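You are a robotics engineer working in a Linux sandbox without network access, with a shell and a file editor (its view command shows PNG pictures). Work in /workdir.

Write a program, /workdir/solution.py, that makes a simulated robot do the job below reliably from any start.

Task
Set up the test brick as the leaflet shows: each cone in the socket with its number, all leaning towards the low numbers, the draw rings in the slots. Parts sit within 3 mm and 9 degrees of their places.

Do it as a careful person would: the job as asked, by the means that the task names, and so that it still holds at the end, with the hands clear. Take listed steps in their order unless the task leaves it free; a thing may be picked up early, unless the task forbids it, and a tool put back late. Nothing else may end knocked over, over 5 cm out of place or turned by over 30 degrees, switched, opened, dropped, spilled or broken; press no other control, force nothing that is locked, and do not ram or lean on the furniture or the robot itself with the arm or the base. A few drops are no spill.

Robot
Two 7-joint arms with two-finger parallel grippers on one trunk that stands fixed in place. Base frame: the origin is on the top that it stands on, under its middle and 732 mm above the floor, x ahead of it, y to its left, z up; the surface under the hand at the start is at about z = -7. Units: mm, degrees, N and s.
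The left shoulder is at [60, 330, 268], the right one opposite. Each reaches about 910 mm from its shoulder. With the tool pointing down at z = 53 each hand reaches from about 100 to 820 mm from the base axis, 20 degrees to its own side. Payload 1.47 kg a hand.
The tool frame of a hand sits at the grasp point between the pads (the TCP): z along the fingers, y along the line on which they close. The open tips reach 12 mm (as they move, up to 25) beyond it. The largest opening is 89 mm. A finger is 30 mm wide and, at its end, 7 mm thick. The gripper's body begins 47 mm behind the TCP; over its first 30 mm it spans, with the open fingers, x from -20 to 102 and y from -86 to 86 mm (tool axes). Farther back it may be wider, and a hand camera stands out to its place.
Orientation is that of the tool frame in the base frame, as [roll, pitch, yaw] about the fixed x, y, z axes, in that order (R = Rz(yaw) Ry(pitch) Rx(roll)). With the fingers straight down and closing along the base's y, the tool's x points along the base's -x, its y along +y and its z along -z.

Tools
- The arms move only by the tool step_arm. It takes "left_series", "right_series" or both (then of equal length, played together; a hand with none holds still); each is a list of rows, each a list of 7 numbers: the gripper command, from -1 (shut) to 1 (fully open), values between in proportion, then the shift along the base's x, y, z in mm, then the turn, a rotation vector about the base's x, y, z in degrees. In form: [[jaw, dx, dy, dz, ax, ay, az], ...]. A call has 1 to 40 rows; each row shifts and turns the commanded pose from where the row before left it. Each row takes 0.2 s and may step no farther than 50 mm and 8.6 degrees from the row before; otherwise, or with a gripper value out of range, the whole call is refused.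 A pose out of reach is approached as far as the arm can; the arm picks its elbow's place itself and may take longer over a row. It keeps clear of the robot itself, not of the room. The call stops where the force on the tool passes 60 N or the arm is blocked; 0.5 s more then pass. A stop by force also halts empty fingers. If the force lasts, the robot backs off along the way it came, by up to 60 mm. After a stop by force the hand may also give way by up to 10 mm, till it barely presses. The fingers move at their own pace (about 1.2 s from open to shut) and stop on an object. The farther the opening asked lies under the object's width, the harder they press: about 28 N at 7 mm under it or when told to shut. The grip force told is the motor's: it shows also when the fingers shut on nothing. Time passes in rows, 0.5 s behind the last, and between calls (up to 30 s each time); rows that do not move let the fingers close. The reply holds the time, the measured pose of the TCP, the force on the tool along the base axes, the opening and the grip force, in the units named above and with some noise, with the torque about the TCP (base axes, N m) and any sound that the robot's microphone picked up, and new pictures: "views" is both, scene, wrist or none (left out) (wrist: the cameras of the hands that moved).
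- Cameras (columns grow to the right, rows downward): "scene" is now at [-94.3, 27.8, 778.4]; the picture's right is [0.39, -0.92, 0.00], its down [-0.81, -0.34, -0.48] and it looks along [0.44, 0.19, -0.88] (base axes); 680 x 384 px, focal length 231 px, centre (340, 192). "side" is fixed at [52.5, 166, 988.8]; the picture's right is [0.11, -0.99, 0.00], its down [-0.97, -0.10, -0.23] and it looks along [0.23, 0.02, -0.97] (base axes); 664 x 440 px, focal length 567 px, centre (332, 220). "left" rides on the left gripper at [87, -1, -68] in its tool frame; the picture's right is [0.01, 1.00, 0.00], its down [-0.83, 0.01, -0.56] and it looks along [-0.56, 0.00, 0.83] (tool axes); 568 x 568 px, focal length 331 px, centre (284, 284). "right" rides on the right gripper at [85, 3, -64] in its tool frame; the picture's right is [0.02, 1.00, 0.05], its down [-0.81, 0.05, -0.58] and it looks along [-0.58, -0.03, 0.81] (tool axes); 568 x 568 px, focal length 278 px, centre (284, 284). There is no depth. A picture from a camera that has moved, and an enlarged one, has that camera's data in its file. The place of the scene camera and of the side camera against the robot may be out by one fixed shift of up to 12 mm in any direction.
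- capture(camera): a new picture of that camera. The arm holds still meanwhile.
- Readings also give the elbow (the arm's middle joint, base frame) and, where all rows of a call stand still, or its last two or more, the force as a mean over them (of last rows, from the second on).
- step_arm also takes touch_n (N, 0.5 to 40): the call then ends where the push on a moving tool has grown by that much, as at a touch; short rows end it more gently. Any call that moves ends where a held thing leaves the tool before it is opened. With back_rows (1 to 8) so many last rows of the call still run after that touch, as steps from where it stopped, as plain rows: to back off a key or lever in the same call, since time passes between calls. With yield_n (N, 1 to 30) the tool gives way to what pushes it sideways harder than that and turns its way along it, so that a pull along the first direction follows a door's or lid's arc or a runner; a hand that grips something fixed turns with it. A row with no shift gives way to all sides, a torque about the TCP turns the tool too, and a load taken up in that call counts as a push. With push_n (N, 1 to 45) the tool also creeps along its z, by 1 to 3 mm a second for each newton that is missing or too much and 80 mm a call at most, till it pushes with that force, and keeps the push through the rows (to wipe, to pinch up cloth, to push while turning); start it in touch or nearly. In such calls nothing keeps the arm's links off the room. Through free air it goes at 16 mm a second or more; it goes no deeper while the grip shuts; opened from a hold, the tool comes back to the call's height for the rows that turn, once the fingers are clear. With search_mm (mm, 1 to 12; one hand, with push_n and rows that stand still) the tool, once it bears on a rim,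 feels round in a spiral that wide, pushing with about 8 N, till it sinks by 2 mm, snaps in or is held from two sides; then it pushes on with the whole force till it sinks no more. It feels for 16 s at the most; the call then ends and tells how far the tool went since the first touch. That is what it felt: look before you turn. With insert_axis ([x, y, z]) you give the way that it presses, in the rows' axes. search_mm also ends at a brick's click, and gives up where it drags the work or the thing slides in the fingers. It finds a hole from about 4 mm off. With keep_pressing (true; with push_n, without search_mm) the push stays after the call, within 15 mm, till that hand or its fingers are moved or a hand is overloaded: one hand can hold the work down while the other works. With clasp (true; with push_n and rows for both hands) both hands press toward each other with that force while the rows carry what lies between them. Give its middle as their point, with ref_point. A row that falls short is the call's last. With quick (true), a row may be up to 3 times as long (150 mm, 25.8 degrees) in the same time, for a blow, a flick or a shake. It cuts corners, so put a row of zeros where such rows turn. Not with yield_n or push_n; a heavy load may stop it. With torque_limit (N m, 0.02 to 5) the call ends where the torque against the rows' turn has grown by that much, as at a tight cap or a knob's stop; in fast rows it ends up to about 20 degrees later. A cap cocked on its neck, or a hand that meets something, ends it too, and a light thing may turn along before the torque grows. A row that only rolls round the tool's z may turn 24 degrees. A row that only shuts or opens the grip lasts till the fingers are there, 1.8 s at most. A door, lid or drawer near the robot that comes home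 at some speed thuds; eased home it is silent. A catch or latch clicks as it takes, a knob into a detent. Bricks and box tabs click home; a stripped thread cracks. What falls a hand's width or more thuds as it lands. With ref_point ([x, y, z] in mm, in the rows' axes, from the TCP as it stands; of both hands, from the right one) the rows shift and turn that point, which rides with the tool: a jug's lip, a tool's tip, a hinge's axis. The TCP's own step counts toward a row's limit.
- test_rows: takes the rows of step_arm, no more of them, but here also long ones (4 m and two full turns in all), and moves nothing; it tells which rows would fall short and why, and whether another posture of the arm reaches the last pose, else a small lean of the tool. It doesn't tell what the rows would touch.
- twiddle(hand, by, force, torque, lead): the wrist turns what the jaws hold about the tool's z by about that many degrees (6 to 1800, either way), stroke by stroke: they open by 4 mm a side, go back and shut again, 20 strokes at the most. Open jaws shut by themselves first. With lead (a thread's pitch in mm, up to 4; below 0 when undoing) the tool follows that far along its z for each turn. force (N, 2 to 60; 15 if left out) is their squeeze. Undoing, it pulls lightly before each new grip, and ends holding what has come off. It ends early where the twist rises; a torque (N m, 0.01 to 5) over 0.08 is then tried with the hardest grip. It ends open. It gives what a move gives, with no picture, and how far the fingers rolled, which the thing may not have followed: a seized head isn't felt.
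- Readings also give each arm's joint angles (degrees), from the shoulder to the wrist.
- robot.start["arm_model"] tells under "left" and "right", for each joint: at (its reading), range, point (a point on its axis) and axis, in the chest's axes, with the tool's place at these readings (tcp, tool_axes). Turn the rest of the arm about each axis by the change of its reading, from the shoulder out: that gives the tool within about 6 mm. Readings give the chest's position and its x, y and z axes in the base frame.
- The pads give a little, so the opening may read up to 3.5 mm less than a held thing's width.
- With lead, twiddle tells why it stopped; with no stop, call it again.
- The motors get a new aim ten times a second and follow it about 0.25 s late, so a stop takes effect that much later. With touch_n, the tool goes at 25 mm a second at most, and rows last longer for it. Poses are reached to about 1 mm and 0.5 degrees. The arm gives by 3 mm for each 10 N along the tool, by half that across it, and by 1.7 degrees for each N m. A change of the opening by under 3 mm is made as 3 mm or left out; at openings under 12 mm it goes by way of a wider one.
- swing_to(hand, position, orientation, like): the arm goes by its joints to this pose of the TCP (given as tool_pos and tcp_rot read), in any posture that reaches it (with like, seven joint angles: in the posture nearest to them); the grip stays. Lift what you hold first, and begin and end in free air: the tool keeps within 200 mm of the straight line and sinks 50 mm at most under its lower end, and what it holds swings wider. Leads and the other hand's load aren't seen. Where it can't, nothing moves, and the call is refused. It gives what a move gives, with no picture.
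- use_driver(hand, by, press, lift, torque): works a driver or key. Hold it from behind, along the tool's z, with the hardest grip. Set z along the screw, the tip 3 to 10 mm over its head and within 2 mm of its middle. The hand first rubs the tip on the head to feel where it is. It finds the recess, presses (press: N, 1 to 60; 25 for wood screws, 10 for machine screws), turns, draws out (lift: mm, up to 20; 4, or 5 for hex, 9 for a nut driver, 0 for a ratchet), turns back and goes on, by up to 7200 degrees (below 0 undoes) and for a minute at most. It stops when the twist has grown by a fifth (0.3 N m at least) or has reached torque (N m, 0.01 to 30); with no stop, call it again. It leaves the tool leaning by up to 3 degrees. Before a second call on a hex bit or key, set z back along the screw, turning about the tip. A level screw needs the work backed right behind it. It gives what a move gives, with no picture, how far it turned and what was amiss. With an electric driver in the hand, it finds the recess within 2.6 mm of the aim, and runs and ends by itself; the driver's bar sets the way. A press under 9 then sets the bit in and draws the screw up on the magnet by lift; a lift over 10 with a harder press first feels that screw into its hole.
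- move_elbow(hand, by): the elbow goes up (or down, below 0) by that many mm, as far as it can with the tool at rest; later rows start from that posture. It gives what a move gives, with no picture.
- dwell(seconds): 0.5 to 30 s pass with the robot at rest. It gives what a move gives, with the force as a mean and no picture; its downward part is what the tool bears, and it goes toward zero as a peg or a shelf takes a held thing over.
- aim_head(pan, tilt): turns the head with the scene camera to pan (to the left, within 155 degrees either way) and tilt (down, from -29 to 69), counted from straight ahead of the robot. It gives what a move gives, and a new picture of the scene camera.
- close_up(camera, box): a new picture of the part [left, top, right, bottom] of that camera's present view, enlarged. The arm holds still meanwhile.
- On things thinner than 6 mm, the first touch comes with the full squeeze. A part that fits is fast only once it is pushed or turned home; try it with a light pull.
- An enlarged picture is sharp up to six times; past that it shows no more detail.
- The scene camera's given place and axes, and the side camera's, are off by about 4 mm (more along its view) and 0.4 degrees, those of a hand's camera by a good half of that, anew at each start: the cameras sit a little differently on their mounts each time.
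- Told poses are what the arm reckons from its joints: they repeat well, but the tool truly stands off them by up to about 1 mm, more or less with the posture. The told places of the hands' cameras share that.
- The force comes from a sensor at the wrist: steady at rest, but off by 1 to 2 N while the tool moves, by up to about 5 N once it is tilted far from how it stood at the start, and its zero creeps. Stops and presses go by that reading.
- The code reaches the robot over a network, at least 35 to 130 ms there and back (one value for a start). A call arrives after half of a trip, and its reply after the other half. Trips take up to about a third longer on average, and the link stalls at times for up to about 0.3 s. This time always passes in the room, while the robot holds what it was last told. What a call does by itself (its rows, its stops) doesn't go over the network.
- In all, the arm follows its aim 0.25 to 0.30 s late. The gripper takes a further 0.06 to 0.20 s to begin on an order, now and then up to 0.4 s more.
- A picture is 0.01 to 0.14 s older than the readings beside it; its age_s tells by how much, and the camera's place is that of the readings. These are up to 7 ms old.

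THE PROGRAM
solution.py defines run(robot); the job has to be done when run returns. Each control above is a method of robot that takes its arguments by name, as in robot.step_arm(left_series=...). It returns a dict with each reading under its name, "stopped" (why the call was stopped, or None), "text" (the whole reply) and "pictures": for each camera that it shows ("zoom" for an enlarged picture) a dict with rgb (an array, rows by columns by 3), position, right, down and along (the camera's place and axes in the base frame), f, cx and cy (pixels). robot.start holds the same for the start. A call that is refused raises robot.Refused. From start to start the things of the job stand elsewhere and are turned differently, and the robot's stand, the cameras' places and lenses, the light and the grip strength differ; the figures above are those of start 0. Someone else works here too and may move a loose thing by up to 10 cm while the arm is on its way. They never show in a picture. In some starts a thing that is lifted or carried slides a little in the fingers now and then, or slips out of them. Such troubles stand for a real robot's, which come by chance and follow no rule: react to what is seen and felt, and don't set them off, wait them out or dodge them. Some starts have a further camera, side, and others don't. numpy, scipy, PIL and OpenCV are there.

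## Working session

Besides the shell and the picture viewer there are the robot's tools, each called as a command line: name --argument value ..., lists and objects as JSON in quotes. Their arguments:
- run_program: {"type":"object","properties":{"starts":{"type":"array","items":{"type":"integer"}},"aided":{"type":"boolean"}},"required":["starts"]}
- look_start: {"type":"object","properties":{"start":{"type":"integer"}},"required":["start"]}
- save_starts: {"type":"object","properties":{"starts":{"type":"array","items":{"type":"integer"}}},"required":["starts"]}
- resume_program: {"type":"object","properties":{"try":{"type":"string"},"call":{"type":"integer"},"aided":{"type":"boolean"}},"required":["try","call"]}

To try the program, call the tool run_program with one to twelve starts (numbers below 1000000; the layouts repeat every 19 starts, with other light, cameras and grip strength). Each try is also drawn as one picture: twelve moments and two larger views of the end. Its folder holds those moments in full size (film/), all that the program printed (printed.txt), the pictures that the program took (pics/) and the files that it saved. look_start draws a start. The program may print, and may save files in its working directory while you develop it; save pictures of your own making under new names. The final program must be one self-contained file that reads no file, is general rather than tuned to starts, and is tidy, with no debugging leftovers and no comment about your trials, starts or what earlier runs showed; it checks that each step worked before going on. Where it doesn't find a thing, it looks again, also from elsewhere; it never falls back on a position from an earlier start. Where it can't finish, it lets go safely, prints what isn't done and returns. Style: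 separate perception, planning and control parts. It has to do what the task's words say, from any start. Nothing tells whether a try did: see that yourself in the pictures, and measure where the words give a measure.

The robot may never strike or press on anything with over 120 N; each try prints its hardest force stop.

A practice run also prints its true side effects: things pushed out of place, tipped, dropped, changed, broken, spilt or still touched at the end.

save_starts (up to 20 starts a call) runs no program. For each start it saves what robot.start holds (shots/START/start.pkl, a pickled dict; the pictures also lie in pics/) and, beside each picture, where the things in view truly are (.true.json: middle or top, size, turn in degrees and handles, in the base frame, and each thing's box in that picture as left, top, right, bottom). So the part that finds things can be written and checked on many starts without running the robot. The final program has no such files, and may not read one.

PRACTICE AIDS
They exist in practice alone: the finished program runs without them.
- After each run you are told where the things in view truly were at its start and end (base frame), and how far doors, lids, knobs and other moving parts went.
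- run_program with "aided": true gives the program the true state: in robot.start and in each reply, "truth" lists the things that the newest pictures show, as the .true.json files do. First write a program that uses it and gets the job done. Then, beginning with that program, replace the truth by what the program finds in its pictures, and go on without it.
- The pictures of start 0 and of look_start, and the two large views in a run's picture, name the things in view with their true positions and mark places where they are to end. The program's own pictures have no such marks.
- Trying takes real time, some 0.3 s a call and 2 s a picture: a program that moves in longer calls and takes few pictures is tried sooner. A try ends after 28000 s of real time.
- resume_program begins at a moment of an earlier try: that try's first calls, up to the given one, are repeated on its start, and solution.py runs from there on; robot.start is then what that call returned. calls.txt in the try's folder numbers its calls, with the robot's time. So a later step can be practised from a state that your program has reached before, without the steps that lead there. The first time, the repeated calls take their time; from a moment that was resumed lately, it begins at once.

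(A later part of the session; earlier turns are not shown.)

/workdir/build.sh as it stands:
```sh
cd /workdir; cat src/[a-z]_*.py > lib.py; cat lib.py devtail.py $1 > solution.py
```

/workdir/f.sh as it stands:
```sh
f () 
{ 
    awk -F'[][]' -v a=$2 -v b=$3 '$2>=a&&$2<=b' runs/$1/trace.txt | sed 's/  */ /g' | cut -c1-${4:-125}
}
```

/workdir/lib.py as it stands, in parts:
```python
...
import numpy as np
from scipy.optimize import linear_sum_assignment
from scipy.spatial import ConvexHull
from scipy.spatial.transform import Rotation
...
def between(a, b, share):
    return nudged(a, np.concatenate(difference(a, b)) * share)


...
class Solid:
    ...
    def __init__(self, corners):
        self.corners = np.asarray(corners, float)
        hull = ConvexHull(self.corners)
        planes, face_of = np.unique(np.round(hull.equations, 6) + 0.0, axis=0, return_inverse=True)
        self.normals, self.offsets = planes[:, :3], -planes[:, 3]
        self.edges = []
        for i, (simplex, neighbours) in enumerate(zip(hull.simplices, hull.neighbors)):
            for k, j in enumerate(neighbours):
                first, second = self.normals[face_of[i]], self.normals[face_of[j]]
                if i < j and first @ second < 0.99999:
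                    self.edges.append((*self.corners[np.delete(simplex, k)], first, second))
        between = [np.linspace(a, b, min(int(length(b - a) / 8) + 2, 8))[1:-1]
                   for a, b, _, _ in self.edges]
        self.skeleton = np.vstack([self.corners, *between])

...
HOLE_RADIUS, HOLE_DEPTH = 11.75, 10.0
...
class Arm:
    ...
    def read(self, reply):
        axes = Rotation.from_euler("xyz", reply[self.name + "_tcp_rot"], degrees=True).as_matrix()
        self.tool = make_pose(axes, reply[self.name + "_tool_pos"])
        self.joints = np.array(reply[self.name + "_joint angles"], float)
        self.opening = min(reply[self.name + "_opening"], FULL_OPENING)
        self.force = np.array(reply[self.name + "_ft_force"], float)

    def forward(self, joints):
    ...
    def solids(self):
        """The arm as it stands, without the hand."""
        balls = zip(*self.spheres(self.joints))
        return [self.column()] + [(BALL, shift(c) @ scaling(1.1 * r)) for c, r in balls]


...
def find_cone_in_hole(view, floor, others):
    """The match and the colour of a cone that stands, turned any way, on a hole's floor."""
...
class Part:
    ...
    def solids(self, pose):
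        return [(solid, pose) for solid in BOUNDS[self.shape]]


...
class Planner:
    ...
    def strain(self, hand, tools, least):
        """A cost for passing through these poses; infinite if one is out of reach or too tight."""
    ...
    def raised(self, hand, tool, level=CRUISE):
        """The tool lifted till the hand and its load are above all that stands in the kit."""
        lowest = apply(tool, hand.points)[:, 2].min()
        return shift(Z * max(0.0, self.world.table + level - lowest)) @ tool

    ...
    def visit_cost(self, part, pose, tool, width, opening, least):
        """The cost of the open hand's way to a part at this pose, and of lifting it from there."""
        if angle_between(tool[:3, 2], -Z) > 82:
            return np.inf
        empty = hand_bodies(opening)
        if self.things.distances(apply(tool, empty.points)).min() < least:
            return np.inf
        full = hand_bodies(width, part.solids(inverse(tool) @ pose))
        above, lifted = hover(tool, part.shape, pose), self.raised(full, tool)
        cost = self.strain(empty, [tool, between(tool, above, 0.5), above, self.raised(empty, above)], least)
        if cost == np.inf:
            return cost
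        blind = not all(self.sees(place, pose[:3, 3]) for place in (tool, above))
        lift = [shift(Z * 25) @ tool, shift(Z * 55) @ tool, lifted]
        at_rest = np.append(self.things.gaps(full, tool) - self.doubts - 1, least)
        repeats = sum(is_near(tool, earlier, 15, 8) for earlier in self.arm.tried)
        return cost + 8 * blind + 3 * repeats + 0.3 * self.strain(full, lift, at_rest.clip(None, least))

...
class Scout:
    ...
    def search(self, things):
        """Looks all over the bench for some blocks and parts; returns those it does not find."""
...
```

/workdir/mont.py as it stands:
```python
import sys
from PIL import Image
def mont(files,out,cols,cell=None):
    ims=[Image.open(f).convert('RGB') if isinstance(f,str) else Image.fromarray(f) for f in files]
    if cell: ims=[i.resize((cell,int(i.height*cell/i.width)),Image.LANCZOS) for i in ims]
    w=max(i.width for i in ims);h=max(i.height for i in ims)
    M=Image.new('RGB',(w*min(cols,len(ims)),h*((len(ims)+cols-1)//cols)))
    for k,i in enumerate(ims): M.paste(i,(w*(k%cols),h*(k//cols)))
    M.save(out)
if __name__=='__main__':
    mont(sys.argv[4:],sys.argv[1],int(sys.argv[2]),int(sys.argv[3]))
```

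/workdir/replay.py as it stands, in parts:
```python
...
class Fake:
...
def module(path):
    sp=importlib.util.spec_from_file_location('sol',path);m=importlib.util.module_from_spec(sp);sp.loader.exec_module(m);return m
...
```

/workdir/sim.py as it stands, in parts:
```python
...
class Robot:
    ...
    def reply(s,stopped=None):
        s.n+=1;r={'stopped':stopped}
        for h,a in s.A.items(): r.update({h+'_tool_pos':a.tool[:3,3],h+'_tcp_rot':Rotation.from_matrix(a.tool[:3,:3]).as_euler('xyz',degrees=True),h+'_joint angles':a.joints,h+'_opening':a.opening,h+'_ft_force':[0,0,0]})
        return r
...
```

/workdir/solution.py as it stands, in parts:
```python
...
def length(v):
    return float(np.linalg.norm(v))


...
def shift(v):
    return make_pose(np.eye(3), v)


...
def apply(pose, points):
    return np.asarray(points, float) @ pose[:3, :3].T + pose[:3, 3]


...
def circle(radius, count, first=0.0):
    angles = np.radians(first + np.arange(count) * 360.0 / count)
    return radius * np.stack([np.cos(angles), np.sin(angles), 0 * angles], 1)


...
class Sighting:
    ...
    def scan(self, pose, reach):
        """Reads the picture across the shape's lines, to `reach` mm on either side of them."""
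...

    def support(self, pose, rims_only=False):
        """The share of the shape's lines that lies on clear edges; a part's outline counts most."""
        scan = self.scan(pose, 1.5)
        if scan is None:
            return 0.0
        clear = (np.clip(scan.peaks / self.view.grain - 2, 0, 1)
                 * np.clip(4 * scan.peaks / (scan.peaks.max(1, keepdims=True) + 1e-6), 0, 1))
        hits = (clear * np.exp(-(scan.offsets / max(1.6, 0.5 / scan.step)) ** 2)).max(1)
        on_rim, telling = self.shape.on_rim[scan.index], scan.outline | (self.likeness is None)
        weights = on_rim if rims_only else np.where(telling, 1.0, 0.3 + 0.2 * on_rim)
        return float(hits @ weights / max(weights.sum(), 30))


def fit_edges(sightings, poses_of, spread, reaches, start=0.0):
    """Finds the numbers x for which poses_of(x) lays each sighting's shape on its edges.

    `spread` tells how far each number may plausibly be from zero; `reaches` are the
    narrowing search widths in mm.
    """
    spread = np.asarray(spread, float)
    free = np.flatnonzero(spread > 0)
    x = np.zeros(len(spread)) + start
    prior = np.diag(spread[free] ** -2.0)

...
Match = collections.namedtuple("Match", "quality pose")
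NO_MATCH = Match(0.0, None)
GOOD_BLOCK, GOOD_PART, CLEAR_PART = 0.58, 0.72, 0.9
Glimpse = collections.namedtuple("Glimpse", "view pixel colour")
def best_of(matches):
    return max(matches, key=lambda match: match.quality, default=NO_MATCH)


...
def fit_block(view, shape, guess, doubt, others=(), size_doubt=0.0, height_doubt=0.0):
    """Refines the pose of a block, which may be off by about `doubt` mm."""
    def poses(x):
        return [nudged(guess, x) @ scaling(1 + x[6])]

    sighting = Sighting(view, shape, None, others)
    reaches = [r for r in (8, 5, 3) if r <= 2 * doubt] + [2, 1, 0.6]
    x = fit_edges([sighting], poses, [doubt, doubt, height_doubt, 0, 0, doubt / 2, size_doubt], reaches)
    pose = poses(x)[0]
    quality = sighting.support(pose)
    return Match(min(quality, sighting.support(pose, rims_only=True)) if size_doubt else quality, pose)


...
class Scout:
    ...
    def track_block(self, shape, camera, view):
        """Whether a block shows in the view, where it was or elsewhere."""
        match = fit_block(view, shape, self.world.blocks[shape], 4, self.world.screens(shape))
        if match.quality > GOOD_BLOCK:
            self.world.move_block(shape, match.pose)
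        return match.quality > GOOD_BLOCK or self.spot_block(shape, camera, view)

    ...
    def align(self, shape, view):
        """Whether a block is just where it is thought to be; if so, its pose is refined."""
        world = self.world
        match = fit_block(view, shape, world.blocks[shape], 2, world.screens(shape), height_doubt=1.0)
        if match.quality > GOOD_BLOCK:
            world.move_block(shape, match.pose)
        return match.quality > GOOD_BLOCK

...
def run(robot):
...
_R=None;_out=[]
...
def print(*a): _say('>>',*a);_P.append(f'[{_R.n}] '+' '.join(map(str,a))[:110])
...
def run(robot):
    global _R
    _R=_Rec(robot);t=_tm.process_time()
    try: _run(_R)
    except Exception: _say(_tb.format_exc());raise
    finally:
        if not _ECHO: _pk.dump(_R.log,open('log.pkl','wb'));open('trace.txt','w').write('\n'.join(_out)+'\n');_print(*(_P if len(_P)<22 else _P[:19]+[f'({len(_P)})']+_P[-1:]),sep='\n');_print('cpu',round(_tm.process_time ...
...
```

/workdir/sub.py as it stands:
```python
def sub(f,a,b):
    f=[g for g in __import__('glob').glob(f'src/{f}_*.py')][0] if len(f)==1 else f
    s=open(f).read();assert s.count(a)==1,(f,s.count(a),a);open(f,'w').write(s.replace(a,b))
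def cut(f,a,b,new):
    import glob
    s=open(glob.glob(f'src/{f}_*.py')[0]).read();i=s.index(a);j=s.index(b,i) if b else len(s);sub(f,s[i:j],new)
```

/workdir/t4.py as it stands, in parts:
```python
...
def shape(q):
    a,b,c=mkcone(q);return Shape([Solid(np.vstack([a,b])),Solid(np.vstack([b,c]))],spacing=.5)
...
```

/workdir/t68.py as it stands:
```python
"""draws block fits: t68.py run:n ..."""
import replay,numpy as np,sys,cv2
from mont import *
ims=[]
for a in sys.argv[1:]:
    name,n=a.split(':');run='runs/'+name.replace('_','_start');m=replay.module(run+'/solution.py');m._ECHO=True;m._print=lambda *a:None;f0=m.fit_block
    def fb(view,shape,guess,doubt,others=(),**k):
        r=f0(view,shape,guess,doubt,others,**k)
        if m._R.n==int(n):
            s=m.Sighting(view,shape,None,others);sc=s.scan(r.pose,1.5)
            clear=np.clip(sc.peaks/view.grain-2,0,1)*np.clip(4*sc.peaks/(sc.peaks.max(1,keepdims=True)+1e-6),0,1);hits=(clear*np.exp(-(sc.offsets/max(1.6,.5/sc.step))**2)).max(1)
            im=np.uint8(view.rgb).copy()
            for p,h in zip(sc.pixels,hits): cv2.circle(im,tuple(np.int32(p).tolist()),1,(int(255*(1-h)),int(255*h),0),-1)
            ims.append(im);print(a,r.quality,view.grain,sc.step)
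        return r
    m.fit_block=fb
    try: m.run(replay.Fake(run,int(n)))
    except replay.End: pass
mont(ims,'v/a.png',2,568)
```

```bash
cd /workdir && export OMP_NUM_THREADS=1 && python3 - <<'E'
from sub import *
cut('c','    def support(self, pose, rims_only=False):','        scan = self.scan(pose, 1.5)','''    def support(self, pose, groups=None):
        """The share of the shape's lines that lies on clear edges; the outline counts most.

        With `groups`, rows of weights for the shape's points, it is that of the poorest group.
        """
''')
cut('c','        on_rim, telling =','\n\ndef fit_edges','''        if groups is None:
            weights = np.where(scan.outline, 1.0, 0.3 + 0.2 * self.shape.on_rim[scan.index])
        else:
            weights = np.array(groups)[:, scan.index]
        return float(np.min(weights @ hits / np.maximum(weights.sum(-1), 30)))
''')
sub('d','''    """Refines the pose of a block, which may be off by about `doubt` mm."""
''','''    """Refines the pose of a block, which may be off by about `doubt` mm.

    The lines along it and those across it have to fit; if its size is open, its holes too.
    """
''')
sub('d','''    quality = sighting.support(pose)
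    return Match(min(quality, sighting.support(pose, rims_only=True)) if size_doubt else quality, pose)
''','''    groups = [*shape.along.T[:2] ** 2] + ([shape.on_rim] if size_doubt else [])
    return Match(sighting.support(pose, groups), pose)


def refit_block(view, shape, guess, doubt, others, height_doubt=0.0):
    """Fits a known block. A poor fit may have caught on wrong edges, and is tried from aside."""
    match = NO_MATCH
    for aside in (np.zeros(3), *circle(1.5 * doubt, 4), *circle(4 * doubt, 4)):
        quality, pose = fit_block(view, shape, guess @ shift(aside), doubt, others, 0.0, height_doubt)
        match = best_of([Match(quality - 0.03 * aside.any(), pose), match])
        if match.quality > CLEAR_BLOCK:
            break
    return match
''')
sub('d','GOOD_BLOCK, GOOD_PART, CLEAR_PART = 0.58, 0.72, 0.9','GOOD_BLOCK, CLEAR_BLOCK, GOOD_PART, CLEAR_PART = 0.58, 0.76, 0.72, 0.9')
sub('h','match = fit_block(view, shape, self.world.blocks[shape], 4','match = refit_block(view, shape, self.world.blocks[shape], 4')
sub('h','match = fit_block(view, shape, world.blocks[shape], 2','match = refit_block(view, shape, world.blocks[shape], 2')
E
sh build.sh; cat > t73.py <<'E'
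import replay,numpy as np,sys,pickle,glob,multiprocessing as mp,lib
def one(run):
    m=replay.module(run+'/solution.py');m._ECHO=True;m._print=lambda *a:None;f0=m.fit_block;out=[];rng=np.random.default_rng(0)
    def fb(view,shape,guess,doubt,others=(),**k):
        r=f0(view,shape,guess,doubt,others,**k);sh=lib.BRICK if shape is m.BRICK else lib.HOLDER
        T=[t for t in m._R.truth if t['name']==('test brick' if shape is m.BRICK else 'cone holder')]
        if doubt in(2,4) and T:
            err=lambda p:99 if p is None else m.length((m.apply(p,shape.middle)-T[0]['centre'])[:2])
            d=rng.choice([4,7,9,12,16,22,30,42,70])
            for off,g in((0,guess),(d,guess@m.shift(m.circle(d,1,rng.choice([0,180,0,180,90,270]))[0]))):
                n=lib.refit_block(view,sh,g,doubt,others,**k)
                out.append(dict(run=run,n=m._R.n,doubt=doubt,off=off,brick=sh is lib.BRICK,q0=r.quality,e0=err(r.pose),q=n.quality,e=err(n.pose)))
        return r
    m.fit_block=fb
    try: m.run(replay.Fake(run))
    except replay.End: pass
    return out
if __name__=='__main__':
    D=sum(mp.Pool(2).map(one,sorted(glob.glob('runs/029*'))[::2]+['runs/029_start201','runs/029_start209','runs/030_start214','runs/030_start216','runs/032_start229','runs/031_start224'],1),[]);pickle.dump(D,open('blocks3.pkl','wb'))
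    for doubt in(2,4):
        A=[d for d in D if d['doubt']==doubt and not d['off']];print(doubt,len(A),np.percentile([d['q'] for d in A],[1,3,10,50]).round(2),np.percentile([d['e'] for d in A],[50,90,97]).round(2),np.percentile([d['e0'] for d in A],[50,90,97]).round(2))
        for d in A:
            if d['q']<.7 or d['e']>3: print('  ',d['run'],d['n'],d['brick'],*(round(d[k],2) for k in('q0','e0','q','e')))
        for off in(4,7,9,12,16,22,30,42,70):
            A=[d for d in D if d['doubt']==doubt and d['off']==off];print('  off',off,len(A),'found',sum(d['q']>.58 and d['e']<4 for d in A),'false',[(round(d['q'],2),round(d['e'])) for d in A if d['q']>.58 and d['e']>=4])
E
time timeout 570 python3 t73.py
```

```text
2 240 [0.38 0.56 0.72 0.86] [0.74 1.57 1.88] [0.76 1.8  9.7 ]
   runs/029_start200 207 True 0.89 1.44 0.57 1.44
   runs/029_start200 238 True 0.95 1.51 0.64 1.51
   runs/029_start202 259 True 0.92 0.23 0.6 0.23
   runs/029_start208 228 True 0.82 1.14 0.55 1.14
   runs/029_start209 185 True 0.7 1.99 0.68 1.99
   runs/029_start209 241 True 0.93 0.59 0.49 0.68
   runs/030_start216 205 True 0.76 1.15 0.68 1.26
   runs/030_start216 231 True 0.88 0.28 0.65 0.28
   runs/032_start229 98 True 0.76 1.53 0.69 1.53
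   runs/032_start229 296 True 0.73 0.74 0.69 1.45
   runs/032_start229 301 True 0.68 0.19 0.64 1.5
   runs/032_start229 449 True 0.61 12.29 0.42 14.21
   runs/032_start229 457 True 0.6 12.38 0.41 4.21
   runs/032_start229 462 True 0.58 12.08 0.36 5.39
   runs/032_start229 474 True 0.49 11.51 0.23 18.9
   runs/032_start229 482 True 0.58 10.2 0.55 0.55
   runs/032_start229 488 True 0.64 9.77 0.66 0.05
   runs/032_start229 493 True 0.61 9.4 0.69 0.3
   runs/032_start229 537 True 0.65 8.78 0.67 0.11
   runs/032_start229 542 True 0.59 8.25 0.64 0.56
   runs/032_start229 547 True 0.65 8.07 0.67 0.51
   runs/032_start229 564 True 0.88 0.63 0.36 0.79
   runs/031_start224 273 True 0.93 0.35 0.67 0.35
  off 4 40 found 40 false []
  off 7 2 found 2 false []
  off 9 19 found 18 false []
  off 12 29 found 9 false []
  off 16 47 found 0 false []
  off 22 21 found 0 false [(np.float64(0.59), 39)]
  off 30 24 found 0 false [(np.float64(0.58), 38)]
  off 42 35 found 0 false [(np.float64(0.65), 40)]
  off 70 23 found 0 false []
4 240 [0.2  0.3  0.39 0.82] [1.02 3.52 7.12] [ 1.09  3.61 11.34]
   runs/029_start200 28 False 0.7 1.43 0.61 1.17
   runs/029_start200 33 False 0.7 1.18 0.7 1.18
   runs/029_start200 172 True 0.69 1.97 0.68 1.97
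   runs/029_start202 10 True 0.29 10.22 0.49 1.1
   runs/029_start202 15 True 0.44 1.08 0.39 1.08
   runs/029_start202 21 True 0.52 1.75 0.43 1.75
   runs/029_start202 33 False 0.82 0.68 0.69 0.68
   runs/029_start202 209 False 0.64 2.24 0.66 2.24
   runs/029_start204 9 True 0.5 4.29 0.45 4.29
   runs/029_start204 14 True 0.39 0.12 0.29 5.29
   runs/029_start204 19 True 0.49 1.95 0.34 7.12
   runs/029_start206 9 True 0.44 3.61 0.4 3.61
   runs/029_start206 14 True 0.38 1.42 0.32 1.42
   runs/029_start206 19 True 0.44 2.41 0.36 6.92
   runs/029_start208 9 True 0.34 3.98 0.32 3.98
   runs/029_start208 14 True 0.41 2.11 0.35 2.11
   runs/029_start208 19 True 0.49 3.48 0.36 3.48
   runs/029_start210 9 True 0.5 5.49 0.4 5.49
   runs/029_start210 14 True 0.36 3.03 0.35 5.27
   runs/029_start210 19 True 0.43 1.22 0.38 5.98
   runs/029_start210 30 False 0.67 1.27 0.65 1.27
   runs/029_start210 35 False 0.82 1.15 0.69 1.15
   runs/029_start210 214 False 0.93 3.28 0.89 3.28
   runs/029_start210 271 True 0.59 1.15 0.61 1.15
   runs/029_start201 8 True 0.33 1.59 0.31 7.86
   runs/029_start201 13 True 0.32 5.95 0.27 5.95
   runs/029_start201 18 True 0.41 4.13 0.33 8.0
   runs/029_start201 34 False 0.83 0.67 0.69 0.67
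   runs/029_start209 8 True 0.65 1.98 0.64 1.98
   runs/029_start209 12 True 0.64 0.95 0.59 0.95
   runs/029_start209 16 True 0.66 2.9 0.6 2.9
   runs/030_start214 11 True 0.38 12.26 0.33 7.13
   runs/030_start214 17 True 0.39 2.98 0.24 2.98
   runs/030_start214 24 True 0.46 6.62 0.33 6.1
   runs/030_start214 29 True 0.48 3.0 0.38 7.47
   runs/030_start216 11 True 0.39 7.05 0.3 7.05
   runs/030_start216 17 True 0.33 2.22 0.28 3.94
   runs/030_start216 22 True 0.38 3.53 0.38 6.22
   runs/032_start229 9 True 0.47 5.79 0.4 5.79
   runs/032_start229 14 True 0.49 2.69 0.42 2.69
   runs/032_start229 19 True 0.53 3.51 0.49 3.51
   runs/032_start229 119 False 0.83 1.92 0.68 1.92
   runs/032_start229 292 True 0.99 0.6 0.26 15.28
   runs/031_start224 10 True 0.44 2.98 0.39 2.98
   runs/031_start224 16 True 0.5 2.0 0.41 2.0
   runs/031_start224 21 True 0.55 3.62 0.42 3.62
   runs/031_start224 36 False 0.72 0.56 0.69 0.56
   runs/031_start224 55 False 0.2 27.98 0.17 25.61
   runs/031_start224 145 False 0.21 69.35 0.12 69.34
   runs/031_start224 264 True 0.18 30.34 0.17 13.3
  off 4 40 found 38 false []
  off 7 13 found 13 false []
  off 9 23 found 12 false []
  off 12 20 found 20 false []
  off 16 30 found 19 false []
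  off 22 30 found 26 false []
  off 30 38 found 0 false []
  off 42 36 found 0 false []
  off 70 10 found 0 false []
real	6m26.492s
user	11m44.197s
sys	0m9.104s
```

```bash
cd /workdir && export OMP_NUM_THREADS=1 && python3 - <<'E'
from sub import *
sub('d','''    groups = [*shape.along.T[:2] ** 2] + ([shape.on_rim] if size_doubt else [])
    return Match(sighting.support(pose, groups), pose)
''','''    along, across, _ = 4 * shape.along.T ** 2
    return Match(sighting.support(pose, [along, across, shape.on_rim | (not size_doubt)]), pose)
''')
E
sh build.sh; sed -i -e "s/for off,g in((0,guess),(d,guess@m.shift(m.circle(d,1,rng.choice(\[0,180,0,180,90,270\]))\[0\]))):/for off,g in((0,guess),):/" -e "s/for off in(4,7,9,12,16,22,30,42,70):/for off in():/" -e "s/if d\['q'\]<.7 or d\['e'\]>3:/if (d['q']<.7 or d['e']>3) and d['n']>40:/" t73.py; time timeout 570 python3 t73.py
```

```text
2 240 [0.51 0.64 0.75 0.87] [0.73 1.57 1.88] [0.76 1.8  9.7 ]
   runs/029_start208 228 True 0.82 1.14 0.55 1.14
   runs/029_start209 185 True 0.7 1.99 0.68 1.99
   runs/030_start216 205 True 0.76 1.15 0.68 1.26
   runs/030_start216 231 True 0.88 0.28 0.65 0.28
   runs/032_start229 98 True 0.76 1.53 0.69 1.53
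   runs/032_start229 296 True 0.73 0.74 0.69 1.45
   runs/032_start229 301 True 0.68 0.19 0.64 1.5
   runs/032_start229 449 True 0.61 12.29 0.5 14.21
   runs/032_start229 457 True 0.6 12.38 0.52 14.25
   runs/032_start229 462 True 0.58 12.08 0.39 15.81
   runs/032_start229 474 True 0.49 11.51 0.23 18.9
   runs/032_start229 482 True 0.58 10.2 0.55 0.55
   runs/032_start229 488 True 0.64 9.77 0.66 0.05
   runs/032_start229 493 True 0.61 9.4 0.69 0.3
   runs/032_start229 537 True 0.65 8.78 0.67 0.11
   runs/032_start229 542 True 0.59 8.25 0.64 0.56
   runs/032_start229 547 True 0.65 8.07 0.67 0.51
4 240 [0.2  0.3  0.39 0.82] [1.02 3.52 7.12] [ 1.09  3.61 11.34]
   runs/029_start200 172 True 0.69 1.97 0.68 1.97
   runs/029_start202 209 False 0.64 2.24 0.66 2.24
   runs/029_start210 214 False 0.93 3.28 0.89 3.28
   runs/029_start210 271 True 0.59 1.15 0.61 1.15
   runs/032_start229 119 False 0.83 1.92 0.68 1.92
   runs/032_start229 292 True 0.99 0.6 0.32 15.28
   runs/031_start224 55 False 0.2 27.98 0.17 25.61
   runs/031_start224 145 False 0.21 69.35 0.12 69.34
   runs/031_start224 264 True 0.18 30.34 0.17 13.3
real	5m31.259s
user	10m5.085s
sys	0m7.737s
```

```bash
cd /workdir && export OMP_NUM_THREADS=1 && grep -n "def refit_block" -A 10 lib.py && . ./f.sh; f 029_start208 224 229; echo; f 032_start229 290 302; python3 t68.py 029_208:228 032_229:292 032_229:301 030_216:231
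```

```text
859:def refit_block(view, shape, guess, doubt, others, height_doubt=0.0):
860-    """Fits a known block. A poor fit may have caught on wrong edges, and is tried from aside."""
861-    match = NO_MATCH
862-    for aside in (np.zeros(3), *circle(1.5 * doubt, 4), *circle(4 * doubt, 4)):
863-        quality, pose = fit_block(view, shape, guess @ shift(aside), doubt, others, 0.0, height_doubt)
864-        match = best_of([Match(quality - 0.03 * aside.any(), pose), match])
865-        if match.quality > CLEAR_BLOCK:
866-            break
867-    return match
868-
869-
[227] track_block fit_block brick 0.88 [330.8 158.9 11.7] yaw -136.4 tilt 0.0 ERR [-1.2 -0.1 1.7] -0.4 t0
[228] align fit_block brick 0.82 [330.9 159. 12. ] yaw -136.5 tilt 0.0 ERR [-1.1 0. 2. ] -0.5 t0
[228] fit_free_part fit_part ring 0.92 [307.2 183.3 46.3] yaw -137.5 tilt 0.6 ERR [-0.8 -0.7 1.3] -0.5 t0
[228] SEAT ring 1 True [0.4 1.2]
[228] SEAT ring 1 True [0.4 1.2]

[291] REFUSED swing_to it found no way there; nothing moved
[292] track_block fit_block brick 0.99 [ 470.4 -156.2 15.7] yaw -47.6 tilt 0.0 ERR [-0.6 -0.2 1.7] -0.6 t0
[293] see_hold fit_part cone 0.95 [ 514.8 -166.4 188.4] yaw -47.4 tilt 1.9 ERR [-0.2 -0.4 0.4] -0.4 t5
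[293] hold [-0.4 -1.1 -0.1 -0.6 1.9 0.1] 7.90
[296] align fit_block brick 0.73 [ 470.3 -156.2 14.6] yaw -48.0 tilt 0.0 ERR [-0.7 -0.2 0.6] -1.0 t0
[296] see_hold fit_part cone 0.96 [ 514.2 -167. 84.9] yaw -47.5 tilt 1.4 ERR [0.2 0. 0.9] -0.5 t3
[296] hold [-0.6 0.8 -0.7 -0.4 1.2 -0.2] 7.90
[298] TOUCH True [ 0. -0.1 7.8 -0.1 -0.3 0.2] [-0.3 -0.2 1. ] 
[299] grip 19.40 19.60 [-0.3 -0.1 -0.1]
[301] align fit_block brick 0.68 [ 469.8 -157. 14.8] yaw -48.0 tilt 0.0 ERR [-0.2 -0. 0.8] 0.0 t0
[301] fit_free_part fit_part cone 0.97 [ 513.3 -168.7 55.5] yaw -46.5 tilt 0.2 ERR [-0.7 0.3 0.5] -0.5 t0
[301] SEAT cone 11 True [0.2 1.5]
[302] CHOOSE cone 12 right 3.48 0.00 11.03 [ 66.6 306.1 64.6 -1. 7.2 -82.1] [ 15.7 491.3 77.9 -0.5 -7.3 86.3]
029_208:228 0.816974948379924 0.8117258548736572 0.2553573710085166
030_216:231 0.8784330139146821 0.8833132982254028 0.18117899889370445
```

View /workdir/v/a.png

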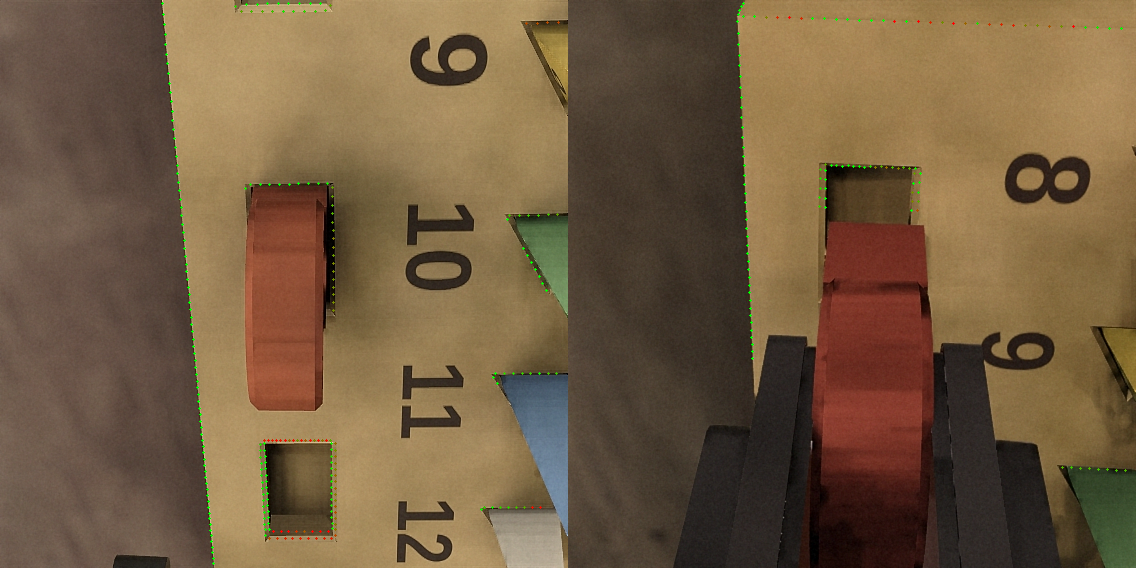

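```bash
cd /workdir && export OMP_NUM_THREADS=1 && python3 - <<'E'
from sub import *
cut('c','    def support(self, pose, groups=None):','        scan = self.scan(pose, 1.5)','''    def support(self, pose, weights=None):
        """The share of the shape's lines that lies on clear edges.

        Unless `weights` are given for the shape's points, the outline counts most.
        """
''')
cut('c','        if groups is None:','\n\ndef fit_edges','''        usual = np.where(scan.outline, 1.0, 0.3 + 0.2 * self.shape.on_rim[scan.index])
        weights = usual if weights is None else weights[scan.index]
        return float(hits @ weights / max(weights.sum(), 30))
''')
sub('d','''    The lines along it and those across it have to fit; if its size is open, its holes too.
''','''    Both the lines along it and those across it have to fit; if its size is open, its holes too.
''')
cut('d','    along, across, _ = 4 * shape.along.T ** 2','\n\ndef refit_block','''    groups = *(4 * shape.along.T[:2] ** 2), shape.on_rim, np.ones(len(shape.points))
    along, across, holes, whole = (sighting.support(pose, weights) for weights in groups)
    quality = (whole + min(along, across)) / 2
    return Match(min(quality, holes) if size_doubt else quality, pose)
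''')
sub('d','0.58, 0.76, 0.72, 0.9','0.58, 0.78, 0.72, 0.9')
E
sh build.sh; time timeout 570 python3 t73.py
```

```text
2 240 [0.61 0.7  0.78 0.88] [0.73 1.59 1.88] [0.76 1.8  9.7 ]
   runs/029_start208 228 True 0.82 1.14 0.66 1.14
   runs/032_start229 301 True 0.68 0.19 0.66 1.5
   runs/032_start229 449 True 0.61 12.29 0.61 14.21
   runs/032_start229 457 True 0.6 12.38 0.62 14.25
   runs/032_start229 462 True 0.58 12.08 0.54 15.81
   runs/032_start229 474 True 0.49 11.51 0.35 11.51
   runs/032_start229 482 True 0.58 10.2 0.66 0.55
4 240 [0.23 0.33 0.44 0.83] [1.01 2.98 7.1 ] [ 1.09  3.61 11.34]
   runs/029_start202 209 False 0.64 2.24 0.69 2.24
   runs/029_start210 214 False 0.93 3.28 0.9 3.28
   runs/029_start210 271 True 0.59 1.15 0.65 1.15
   runs/032_start229 292 True 0.99 0.6 0.61 0.6
   runs/031_start224 55 False 0.2 27.98 0.18 27.98
   runs/031_start224 145 False 0.21 69.35 0.17 69.34
   runs/031_start224 264 True 0.18 30.34 0.18 13.3
real	5m42.098s
user	10m26.189s
sys	0m8.196s
```

```bash
cd /workdir && python3 - <<'E'
from sub import *
sub('f','''        cost = self.strain(empty, [tool, between(tool, above, 0.5), above, self.raised(empty, above)], least)
''','''        approach = [tool, between(tool, above, 0.5), above, self.raised(empty, above)]
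        cost = self.strain(empty, approach, least)
''')
E
sh build.sh; awk 'length>108{print FNR": "$0}' lib.py
python3 - <<'E'
import ast,collections,re,builtins
src=open('/workdir/lib.py').read();T=ast.parse(src)
loads=collections.Counter()
for n in ast.walk(T):
    if isinstance(n,ast.Name) and isinstance(n.ctx,ast.Load): loads[n.id]+=1
    if isinstance(n,ast.Attribute) and isinstance(n.ctx,ast.Load): loads[n.attr]+=1
stored=set()
for n in ast.walk(T):
    if isinstance(n,(ast.FunctionDef,ast.ClassDef)):
        stored.add(n.name)
        if not loads[n.name] and n.name not in('run','__init__'): print('unused def',n.name)
    if isinstance(n,ast.Name) and isinstance(n.ctx,ast.Store):
        stored.add(n.id)
        if not loads[n.id] and n.id!='_': print('unused name',n.id,n.lineno)
    if isinstance(n,ast.Attribute) and isinstance(n.ctx,ast.Store) and not loads[n.attr]: print('unused attr',n.attr)
    if isinstance(n,ast.arg): stored.add(n.arg)
    if isinstance(n,ast.alias):
        stored.add(n.asname or n.name)
        if not loads[n.asname or n.name]: print('unused import',n.name)
    if isinstance(n,ast.FunctionDef):
        L={x.id for x in ast.walk(n) if isinstance(x,ast.Name) and isinstance(x.ctx,ast.Load)}
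        for x in ast.walk(n):
            k=x.id if isinstance(x,ast.Name) and isinstance(x.ctx,ast.Store) else x.arg if isinstance(x,ast.arg) else None
            if k and k not in L and k not in('_','self'): print('unused local',n.name,k)
print('undefined',{n.id for n in ast.walk(T) if isinstance(n,ast.Name)}-stored-set(dir(builtins)))
for i,l in enumerate(src.split('\n'),1):
    if re.search(r'truth|\bopen\(|pickle|imwrite|imread|np\.(save|load)|TODO|trial|debug|print\(|sleep|dwell',l): print(i,l.strip())
E
```

```text
1975:                 match, colour = find_cone_in_hole(view, holder @ shift(hole - HOLE_DEPTH * Z), world.solids())
unused import linear_sum_assignment
unused attr force
undefined {'setback', 'refusal'}
2239 print(setback)
2283 print(f"Not done: {names}." if names else "All cones and rings sit in the brick.")
2290 print(f"Nothing is done: {setback}.")
2295 print(setback)
```

```bash
cd /workdir && python3 - <<'E'
from sub import *
sub('a','from scipy.optimize import linear_sum_assignment\n','')
sub('a','''        self.force = np.array(reply[self.name + "_ft_force"], float)\n''','')
sub('h','''                match, colour = find_cone_in_hole(view, holder @ shift(hole - HOLE_DEPTH * Z), world.solids())
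''','''                floor = holder @ shift(hole - HOLE_DEPTH * Z)
                match, colour = find_cone_in_hole(view, floor, world.solids())
''')
sub('a','''        between = [np.linspace(a, b, min(int(length(b - a) / 8) + 2, 8))[1:-1]
                   for a, b, _, _ in self.edges]
        self.skeleton = np.vstack([self.corners, *between])''','''        on_edges = [np.linspace(a, b, min(int(length(b - a) / 8) + 2, 8))[1:-1]
                    for a, b, _, _ in self.edges]
        self.skeleton = np.vstack([self.corners, *on_edges])''')
s=open('devtail.py').read().replace('a.force',"_R.log[-1][2].get(a.name+'_ft_force')");open('devtail.py','w').write(s)
E
sh build.sh && cp lib.py solution.py && python3 -c "import solution;print('imports fine')" && wc -l solution.py && md5sum solution.py && tail -16 solution.py && grep -n "#" solution.py | grep -v "# ====" 
```

```text
imports fine
2296 solution.py
32957b425aa2d97b58f7fb436c375165  solution.py
        names = ", ".join(part.name for part in self.pending)
        print(f"Not done: {names}." if names else "All cones and rings sit in the brick.")


def run(robot):
    try:
        job = Job(robot)
    except Setback as setback:
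        print(f"Nothing is done: {setback}.")
        return
    try:
        job.do()
    except TROUBLES as setback:
        print(setback)
    finally:
        job.finish()
16:# Geometry
201:# Models. The kit's sizes are nominal; one common scale factor is measured at each start.
208:CHAMFER = ((1.42, 0.0), (0.42, 1.55))  # The play and the depth at its upper and lower edge.
223:# How a part's tone differs from the bench's: pink, yellow, green, blue, white; brick red.
284:# Turned like this about its leaning axis, a cone looks the same but for its foot.
288:# Frames on the blocks' edges, away from the holes, with x pointing outwards.
294:CONE_BED = 32.0  # A lying cone that rests with so much of its length does not tip.
350:# The leaflet is folded like a tent; its printed sheet leans back towards +y.
357:LEDGE = 20.0  # The wall is at least this far behind anything that stands on the bench.
490:# Perception: pictures, and fitting models to them
704:# Perception: finding the things
709:# How far a part may be from a guess: shifts along and turns about x, y and z.
1102:# What is known about the bench
1126:        self.cramped = False  # Whether the hands may come as close to things as is safe at all.
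1259:# Planning
1560:# Control
1770:# The job
1774:TROUBLES = (Setback, Slip, ValueError, cv2.error)  # The last two come of useless pictures.Traceback (most recent call last):
  File "<stdin>", line 3, in <module>
  File "/workdir/sub.py", line 3, in sub
    s=open(f).read();assert s.count(a)==1,(f,s.count(a),a);open(f,'w').write(s.replace(a,b))
                            ^^^^^^^^^^^^^
AssertionError: ('src/a_geometry.py', 0, '        self.force = np.array(reply[self.name + "_ft_force"], float)\n')
```

run_program --starts '[1011,1012,1013,1014,1015,1016,1017,1018,1019,1020]'

```text
start 1011: the program ran to its end; ended at 369 s after 297 calls; force stops 0; side effects: none; picture: runs/033_start1011/film.png
truly, at the start (base frame, mm): firing cone middle [111.0, -94.0, 43.0], turned -123.0 degrees; firing cone middle [225.0, -42.0, 43.0], turned -44.0 degrees; firing cone middle [199.0, -91.0, 43.0], turned -21.0 degrees; firing cone middle [87.0, -44.0, 43.0], turned -142.0 degrees; firing cone middle [155.0, -43.0, 43.0], turned -36.0 degrees; draw ring middle [597.0, -500.0, 26.0], turned 153.0 degrees; draw ring middle [242.0, -289.0, 26.0], turned -66.0 degrees; draw ring middle [541.0, -318.0, 26.0], turned -74.0 degrees; leaflet middle [566.0, -12.0, 142.0], turned -40.0 degrees; test brick middle [379.0, -228.0, 15.0], turned -40.0 degrees; cone holder middle [157.0, -67.0, 8.0], turned 1.0 degrees
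truly, at the end (base frame, mm): firing cone middle [332.0, -155.0, 56.0], turned -40.0 degrees; firing cone middle [363.0, -182.0, 56.0], turned -40.0 degrees; firing cone middle [393.0, -207.0, 56.0], turned -41.0 degrees; firing cone middle [424.0, -233.0, 56.0], turned -39.0 degrees; firing cone middle [455.0, -259.0, 56.0], turned -40.0 degrees; draw ring middle [359.0, -252.0, 47.0], turned 139.0 degrees; draw ring middle [307.0, -208.0, 47.0], turned -40.0 degrees; draw ring middle [410.0, -295.0, 47.0], turned -40.0 degrees
All cones and rings sit in the brick.

start 1012: the program ran to its end; ended at 365 s after 291 calls; force stops 0; side effects: none; picture: runs/033_start1012/film.png
truly, at the start (base frame, mm): firing cone middle [205.0, 589.0, 39.0], turned 42.0 degrees; firing cone middle [207.0, 504.0, 39.0], turned -95.0 degrees; firing cone middle [255.0, 617.0, 39.0], turned 35.0 degrees; firing cone middle [261.0, 479.0, 39.0], turned 20.0 degrees; firing cone middle [257.0, 547.0, 39.0], turned -41.0 degrees; draw ring middle [365.0, 161.0, 22.0], turned -100.0 degrees; draw ring middle [202.0, -107.0, 22.0], turned -168.0 degrees; draw ring middle [141.0, 111.0, 22.0], turned 23.0 degrees; cone holder middle [233.0, 546.0, 4.0], turned -87.0 degrees; leaflet middle [595.0, 258.0, 136.0], turned -82.0 degrees; test brick middle [264.0, 231.0, 11.0], turned -106.0 degrees
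truly, at the end (base frame, mm): firing cone middle [310.0, 301.0, 52.0], turned -106.0 degrees; firing cone middle [299.0, 263.0, 52.0], turned -106.0 degrees; firing cone middle [288.0, 225.0, 52.0], turned -107.0 degrees; firing cone middle [277.0, 187.0, 52.0], turned -106.0 degrees; firing cone middle [265.0, 149.0, 52.0], turned -107.0 degrees; draw ring middle [234.0, 239.0, 43.0], turned -106.0 degrees; draw ring middle [253.0, 302.0, 43.0], turned -107.0 degrees; draw ring middle [215.0, 176.0, 43.0], turned 73.0 degrees; brush jar middle [648.0, -259.0, 63.0], turned -176.0 degrees
All cones and rings sit in the brick.

start 1013: the program ran to its end; ended at 335 s after 272 calls; force stops 0; side effects: none; picture: runs/033_start1013/film.png
truly, at the start (base frame, mm): firing cone middle [176.0, 72.0, 36.0], turned -74.0 degrees; firing cone middle [170.0, 133.0, 36.0], turned 118.0 degrees; firing cone middle [248.0, 39.0, 36.0], turned -160.0 degrees; firing cone middle [292.0, 77.0, 36.0], turned -104.0 degrees; firing cone middle [231.0, 103.0, 36.0], turned 27.0 degrees; draw ring middle [611.0, -61.0, 20.0], turned -155.0 degrees; draw ring middle [541.0, -94.0, 20.0], turned 108.0 degrees; draw ring middle [320.0, -217.0, 20.0], turned 80.0 degrees; leaflet middle [600.0, 118.0, 116.0], turned -34.0 degrees; test brick middle [422.0, -164.0, 9.0], turned -48.0 degrees; cone holder middle [222.0, 80.0, 2.0], turned -23.0 degrees
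truly, at the end (base frame, mm): firing cone middle [387.0, -88.0, 49.0], turned -49.0 degrees; firing cone middle [413.0, -117.0, 49.0], turned -49.0 degrees; firing cone middle [439.0, -146.0, 49.0], turned -49.0 degrees; firing cone middle [464.0, -176.0, 49.0], turned -48.0 degrees; firing cone middle [491.0, -205.0, 49.0], turned -48.0 degrees; draw ring middle [442.0, -233.0, 40.0], turned -48.0 degrees; draw ring middle [356.0, -135.0, 40.0], turned 132.0 degrees; draw ring middle [399.0, -184.0, 40.0], turned 132.0 degrees
All cones and rings sit in the brick.

start 1014: the program ran to its end; ended at 407 s after 292 calls; force stops 0; side effects: none; picture: runs/033_start1014/film.png
truly, at the start (base frame, mm): firing cone middle [328.0, 570.0, 37.0], turned 23.0 degrees; firing cone middle [328.0, 499.0, 37.0], turned 26.0 degrees; firing cone middle [332.0, 431.0, 37.0], turned 84.0 degrees; firing cone middle [277.0, 458.0, 37.0], turned 154.0 degrees; firing cone middle [278.0, 537.0, 37.0], turned -122.0 degrees; draw ring middle [144.0, 233.0, 20.0], turned -169.0 degrees; draw ring middle [559.0, 7.0, 20.0], turned 22.0 degrees; draw ring middle [477.0, -2.0, 20.0], turned 37.0 degrees; test brick middle [314.0, 232.0, 8.0], turned -99.0 degrees; leaflet middle [546.0, 378.0, 135.0], turned -81.0 degrees; cone holder middle [303.0, 498.0, 2.0], turned -89.0 degrees
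truly, at the end (base frame, mm): firing cone middle [352.0, 309.0, 50.0], turned -99.0 degrees; firing cone middle [345.0, 269.0, 50.0], turned -99.0 degrees; firing cone middle [339.0, 230.0, 50.0], turned -100.0 degrees; firing cone middle [333.0, 189.0, 50.0], turned -99.0 degrees; firing cone middle [326.0, 150.0, 50.0], turned -99.0 degrees; draw ring middle [272.0, 170.0, 41.0], turned 81.0 degrees; draw ring middle [294.0, 303.0, 41.0], turned 81.0 degrees; draw ring middle [283.0, 237.0, 41.0], turned 81.0 degrees; brush jar middle [655.0, -180.0, 60.0], turned -158.0 degrees
All cones and rings sit in the brick.

start 1015: the program ran to its end; ended at 357 s after 274 calls; force stops 0; side effects: none; picture: runs/033_start1015/film.png
truly, at the start (base frame, mm): firing cone middle [225.0, 107.0, 35.0], turned -86.0 degrees; firing cone middle [214.0, 174.0, 35.0], turned -126.0 degrees; firing cone middle [238.0, 43.0, 35.0], turned 157.0 degrees; firing cone middle [170.0, 139.0, 35.0], turned -75.0 degrees; firing cone middle [181.0, 60.0, 35.0], turned 135.0 degrees; draw ring middle [454.0, -259.0, 18.0], turned -105.0 degrees; draw ring middle [394.0, -366.0, 18.0], turned 109.0 degrees; draw ring middle [438.0, -409.0, 18.0], turned -59.0 degrees; cone holder middle [202.0, 104.0, 1.0], turned -80.0 degrees; leaflet middle [623.0, -95.0, 121.0], turned -74.0 degrees; test brick middle [283.0, -166.0, 7.0], turned -35.0 degrees
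truly, at the end (base frame, mm): firing cone middle [232.0, -99.0, 48.0], turned -35.0 degrees; firing cone middle [263.0, -122.0, 48.0], turned -36.0 degrees; firing cone middle [295.0, -145.0, 48.0], turned -35.0 degrees; firing cone middle [327.0, -168.0, 48.0], turned -36.0 degrees; firing cone middle [359.0, -190.0, 48.0], turned -35.0 degrees; draw ring middle [266.0, -190.0, 39.0], turned -35.0 degrees; draw ring middle [319.0, -228.0, 39.0], turned 145.0 degrees; draw ring middle [213.0, -153.0, 39.0], turned -35.0 degrees
All cones and rings sit in the brick.

start 1016: the program ran to its end; ended at 362 s after 281 calls; force stops 0; side effects: none; picture: runs/033_start1016/film.png
truly, at the start (base frame, mm): firing cone middle [370.0, 259.0, 39.0], turned 112.0 degrees; firing cone middle [434.0, 371.0, 39.0], turned -158.0 degrees; firing cone middle [431.0, 300.0, 39.0], turned -168.0 degrees; firing cone middle [491.0, 341.0, 39.0], turned 123.0 degrees; firing cone middle [365.0, 321.0, 39.0], turned 75.0 degrees; draw ring middle [37.0, 115.0, 21.0], turned 142.0 degrees; draw ring middle [333.0, 50.0, 21.0], turned -123.0 degrees; draw ring middle [148.0, 187.0, 21.0], turned 81.0 degrees; leaflet middle [497.0, -32.0, 129.0], turned -128.0 degrees; test brick middle [223.0, 108.0, 9.0], turned -102.0 degrees; cone holder middle [415.0, 321.0, 2.0], turned -145.0 degrees
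truly, at the end (base frame, mm): firing cone middle [266.0, 186.0, 53.0], turned -102.0 degrees; firing cone middle [258.0, 145.0, 53.0], turned -102.0 degrees; firing cone middle [248.0, 104.0, 53.0], turned -102.0 degrees; firing cone middle [239.0, 63.0, 53.0], turned -103.0 degrees; firing cone middle [230.0, 22.0, 53.0], turned -103.0 degrees; draw ring middle [176.0, 46.0, 43.0], turned -102.0 degrees; draw ring middle [191.0, 115.0, 43.0], turned -103.0 degrees; draw ring middle [205.0, 184.0, 43.0], turned 77.0 degrees
All cones and rings sit in the brick.

start 1017: the program ran to its end; ended at 376 s after 302 calls; force stops 0; side effects: none; picture: runs/033_start1017/film.png
truly, at the start (base frame, mm): firing cone middle [177.0, -2.0, 40.0], turned -63.0 degrees; firing cone middle [231.0, 110.0, 40.0], turned -71.0 degrees; firing cone middle [229.0, -30.0, 40.0], turned -179.0 degrees; firing cone middle [176.0, 86.0, 40.0], turned -161.0 degrees; firing cone middle [225.0, 43.0, 40.0], turned 114.0 degrees; draw ring middle [175.0, -227.0, 23.0], turned 73.0 degrees; draw ring middle [378.0, -398.0, 23.0], turned -102.0 degrees; draw ring middle [512.0, -368.0, 23.0], turned -109.0 degrees; leaflet middle [582.0, -119.0, 126.0], turned -95.0 degrees; test brick middle [274.0, -277.0, 11.0], turned -100.0 degrees; cone holder middle [203.0, 41.0, 4.0], turned -91.0 degrees; brush jar middle [638.0, -759.0, 60.0], turned -178.0 degrees
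truly, at the end (base frame, mm): firing cone middle [315.0, -198.0, 54.0], turned -101.0 degrees; firing cone middle [308.0, -239.0, 54.0], turned -100.0 degrees; firing cone middle [300.0, -279.0, 54.0], turned -100.0 degrees; firing cone middle [292.0, -320.0, 54.0], turned -100.0 degrees; firing cone middle [285.0, -362.0, 54.0], turned -100.0 degrees; draw ring middle [243.0, -272.0, 44.0], turned 80.0 degrees; draw ring middle [255.0, -204.0, 44.0], turned -100.0 degrees; draw ring middle [230.0, -339.0, 44.0], turned -100.0 degrees
All cones and rings sit in the brick.

start 1018: the program ran to its end; ended at 338 s after 277 calls; force stops 0; side effects: none; picture: runs/033_start1018/film.png
truly, at the start (base frame, mm): firing cone middle [347.0, 505.0, 34.0], turned 97.0 degrees; firing cone middle [339.0, 385.0, 34.0], turned -99.0 degrees; firing cone middle [309.0, 460.0, 34.0], turned -64.0 degrees; firing cone middle [369.0, 440.0, 34.0], turned 152.0 degrees; firing cone middle [392.0, 378.0, 34.0], turned 153.0 degrees; draw ring middle [194.0, 107.0, 18.0], turned -26.0 degrees; draw ring middle [467.0, 81.0, 18.0], turned 50.0 degrees; draw ring middle [436.0, 157.0, 18.0], turned -169.0 degrees; test brick middle [318.0, 172.0, 6.0], turned -94.0 degrees; leaflet middle [648.0, 241.0, 135.0], turned -88.0 degrees; cone holder middle [347.0, 431.0, 0.0], turned -69.0 degrees; brush jar middle [595.0, -333.0, 61.0], turned -132.0 degrees
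truly, at the end (base frame, mm): firing cone middle [351.0, 250.0, 47.0], turned -94.0 degrees; firing cone middle [348.0, 211.0, 47.0], turned -94.0 degrees; firing cone middle [344.0, 172.0, 47.0], turned -94.0 degrees; firing cone middle [342.0, 132.0, 47.0], turned -95.0 degrees; firing cone middle [339.0, 92.0, 47.0], turned -94.0 degrees; draw ring middle [285.0, 108.0, 38.0], turned -95.0 degrees; draw ring middle [295.0, 239.0, 38.0], turned 86.0 degrees; draw ring middle [290.0, 174.0, 38.0], turned -94.0 degrees; brush jar middle [595.0, -333.0, 61.0], turned -132.0 degrees
All cones and rings sit in the brick.

start 1019: the program ran to its end; ended at 330 s after 276 calls; force stops 0; side effects: none; picture: runs/033_start1019/film.png
truly, at the start (base frame, mm): firing cone middle [189.0, 123.0, 37.0], turned 168.0 degrees; firing cone middle [169.0, 67.0, 37.0], turned -94.0 degrees; firing cone middle [282.0, 18.0, 37.0], turned -145.0 degrees; firing cone middle [227.0, 3.0, 37.0], turned 51.0 degrees; firing cone middle [235.0, 69.0, 37.0], turned 20.0 degrees; draw ring middle [429.0, -375.0, 20.0], turned 60.0 degrees; draw ring middle [513.0, -119.0, 20.0], turned 84.0 degrees; draw ring middle [601.0, -331.0, 20.0], turned 110.0 degrees; leaflet middle [589.0, 56.0, 119.0], turned -41.0 degrees; test brick middle [350.0, -224.0, 8.0], turned -81.0 degrees; cone holder middle [217.0, 52.0, 1.0], turned -49.0 degrees
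truly, at the end (base frame, mm): firing cone middle [363.0, -137.0, 51.0], turned -81.0 degrees; firing cone middle [369.0, -178.0, 51.0], turned -81.0 degrees; firing cone middle [375.0, -218.0, 51.0], turned -80.0 degrees; firing cone middle [381.0, -259.0, 51.0], turned -81.0 degrees; firing cone middle [387.0, -300.0, 51.0], turned -81.0 degrees; draw ring middle [308.0, -161.0, 41.0], turned 99.0 degrees; draw ring middle [329.0, -296.0, 41.0], turned 99.0 degrees; draw ring middle [319.0, -229.0, 41.0], turned 99.0 degrees
All cones and rings sit in the brick.

start 1020: the program ran to its end; ended at 342 s after 264 calls; force stops 0; side effects: none; picture: runs/033_start1020/film.png
truly, at the start (base frame, mm): firing cone middle [248.0, 46.0, 44.0], turned -97.0 degrees; firing cone middle [392.0, 60.0, 44.0], turned -60.0 degrees; firing cone middle [280.0, -6.0, 44.0], turned -144.0 degrees; firing cone middle [367.0, 6.0, 44.0], turned 152.0 degrees; firing cone middle [321.0, 54.0, 44.0], turned 26.0 degrees; draw ring middle [913.0, -162.0, 26.0], turned 74.0 degrees; draw ring middle [541.0, 66.0, 26.0], turned -160.0 degrees; draw ring middle [812.0, -157.0, 26.0], turned -118.0 degrees; cone holder middle [323.0, 28.0, 7.0], turned 6.0 degrees; leaflet middle [685.0, 204.0, 136.0], turned -15.0 degrees; test brick middle [611.0, -128.0, 14.0], turned 37.0 degrees
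truly, at the end (base frame, mm): firing cone middle [528.0, -160.0, 58.0], turned 38.0 degrees; firing cone middle [562.0, -134.0, 58.0], turned 38.0 degrees; firing cone middle [595.0, -108.0, 58.0], turned 38.0 degrees; firing cone middle [629.0, -83.0, 58.0], turned 37.0 degrees; firing cone middle [662.0, -57.0, 58.0], turned 38.0 degrees; draw ring middle [577.0, -197.0, 49.0], turned -142.0 degrees; draw ring middle [688.0, -112.0, 49.0], turned -142.0 degrees; draw ring middle [633.0, -155.0, 49.0], turned -142.0 degrees
All cones and rings sit in the brick.
```

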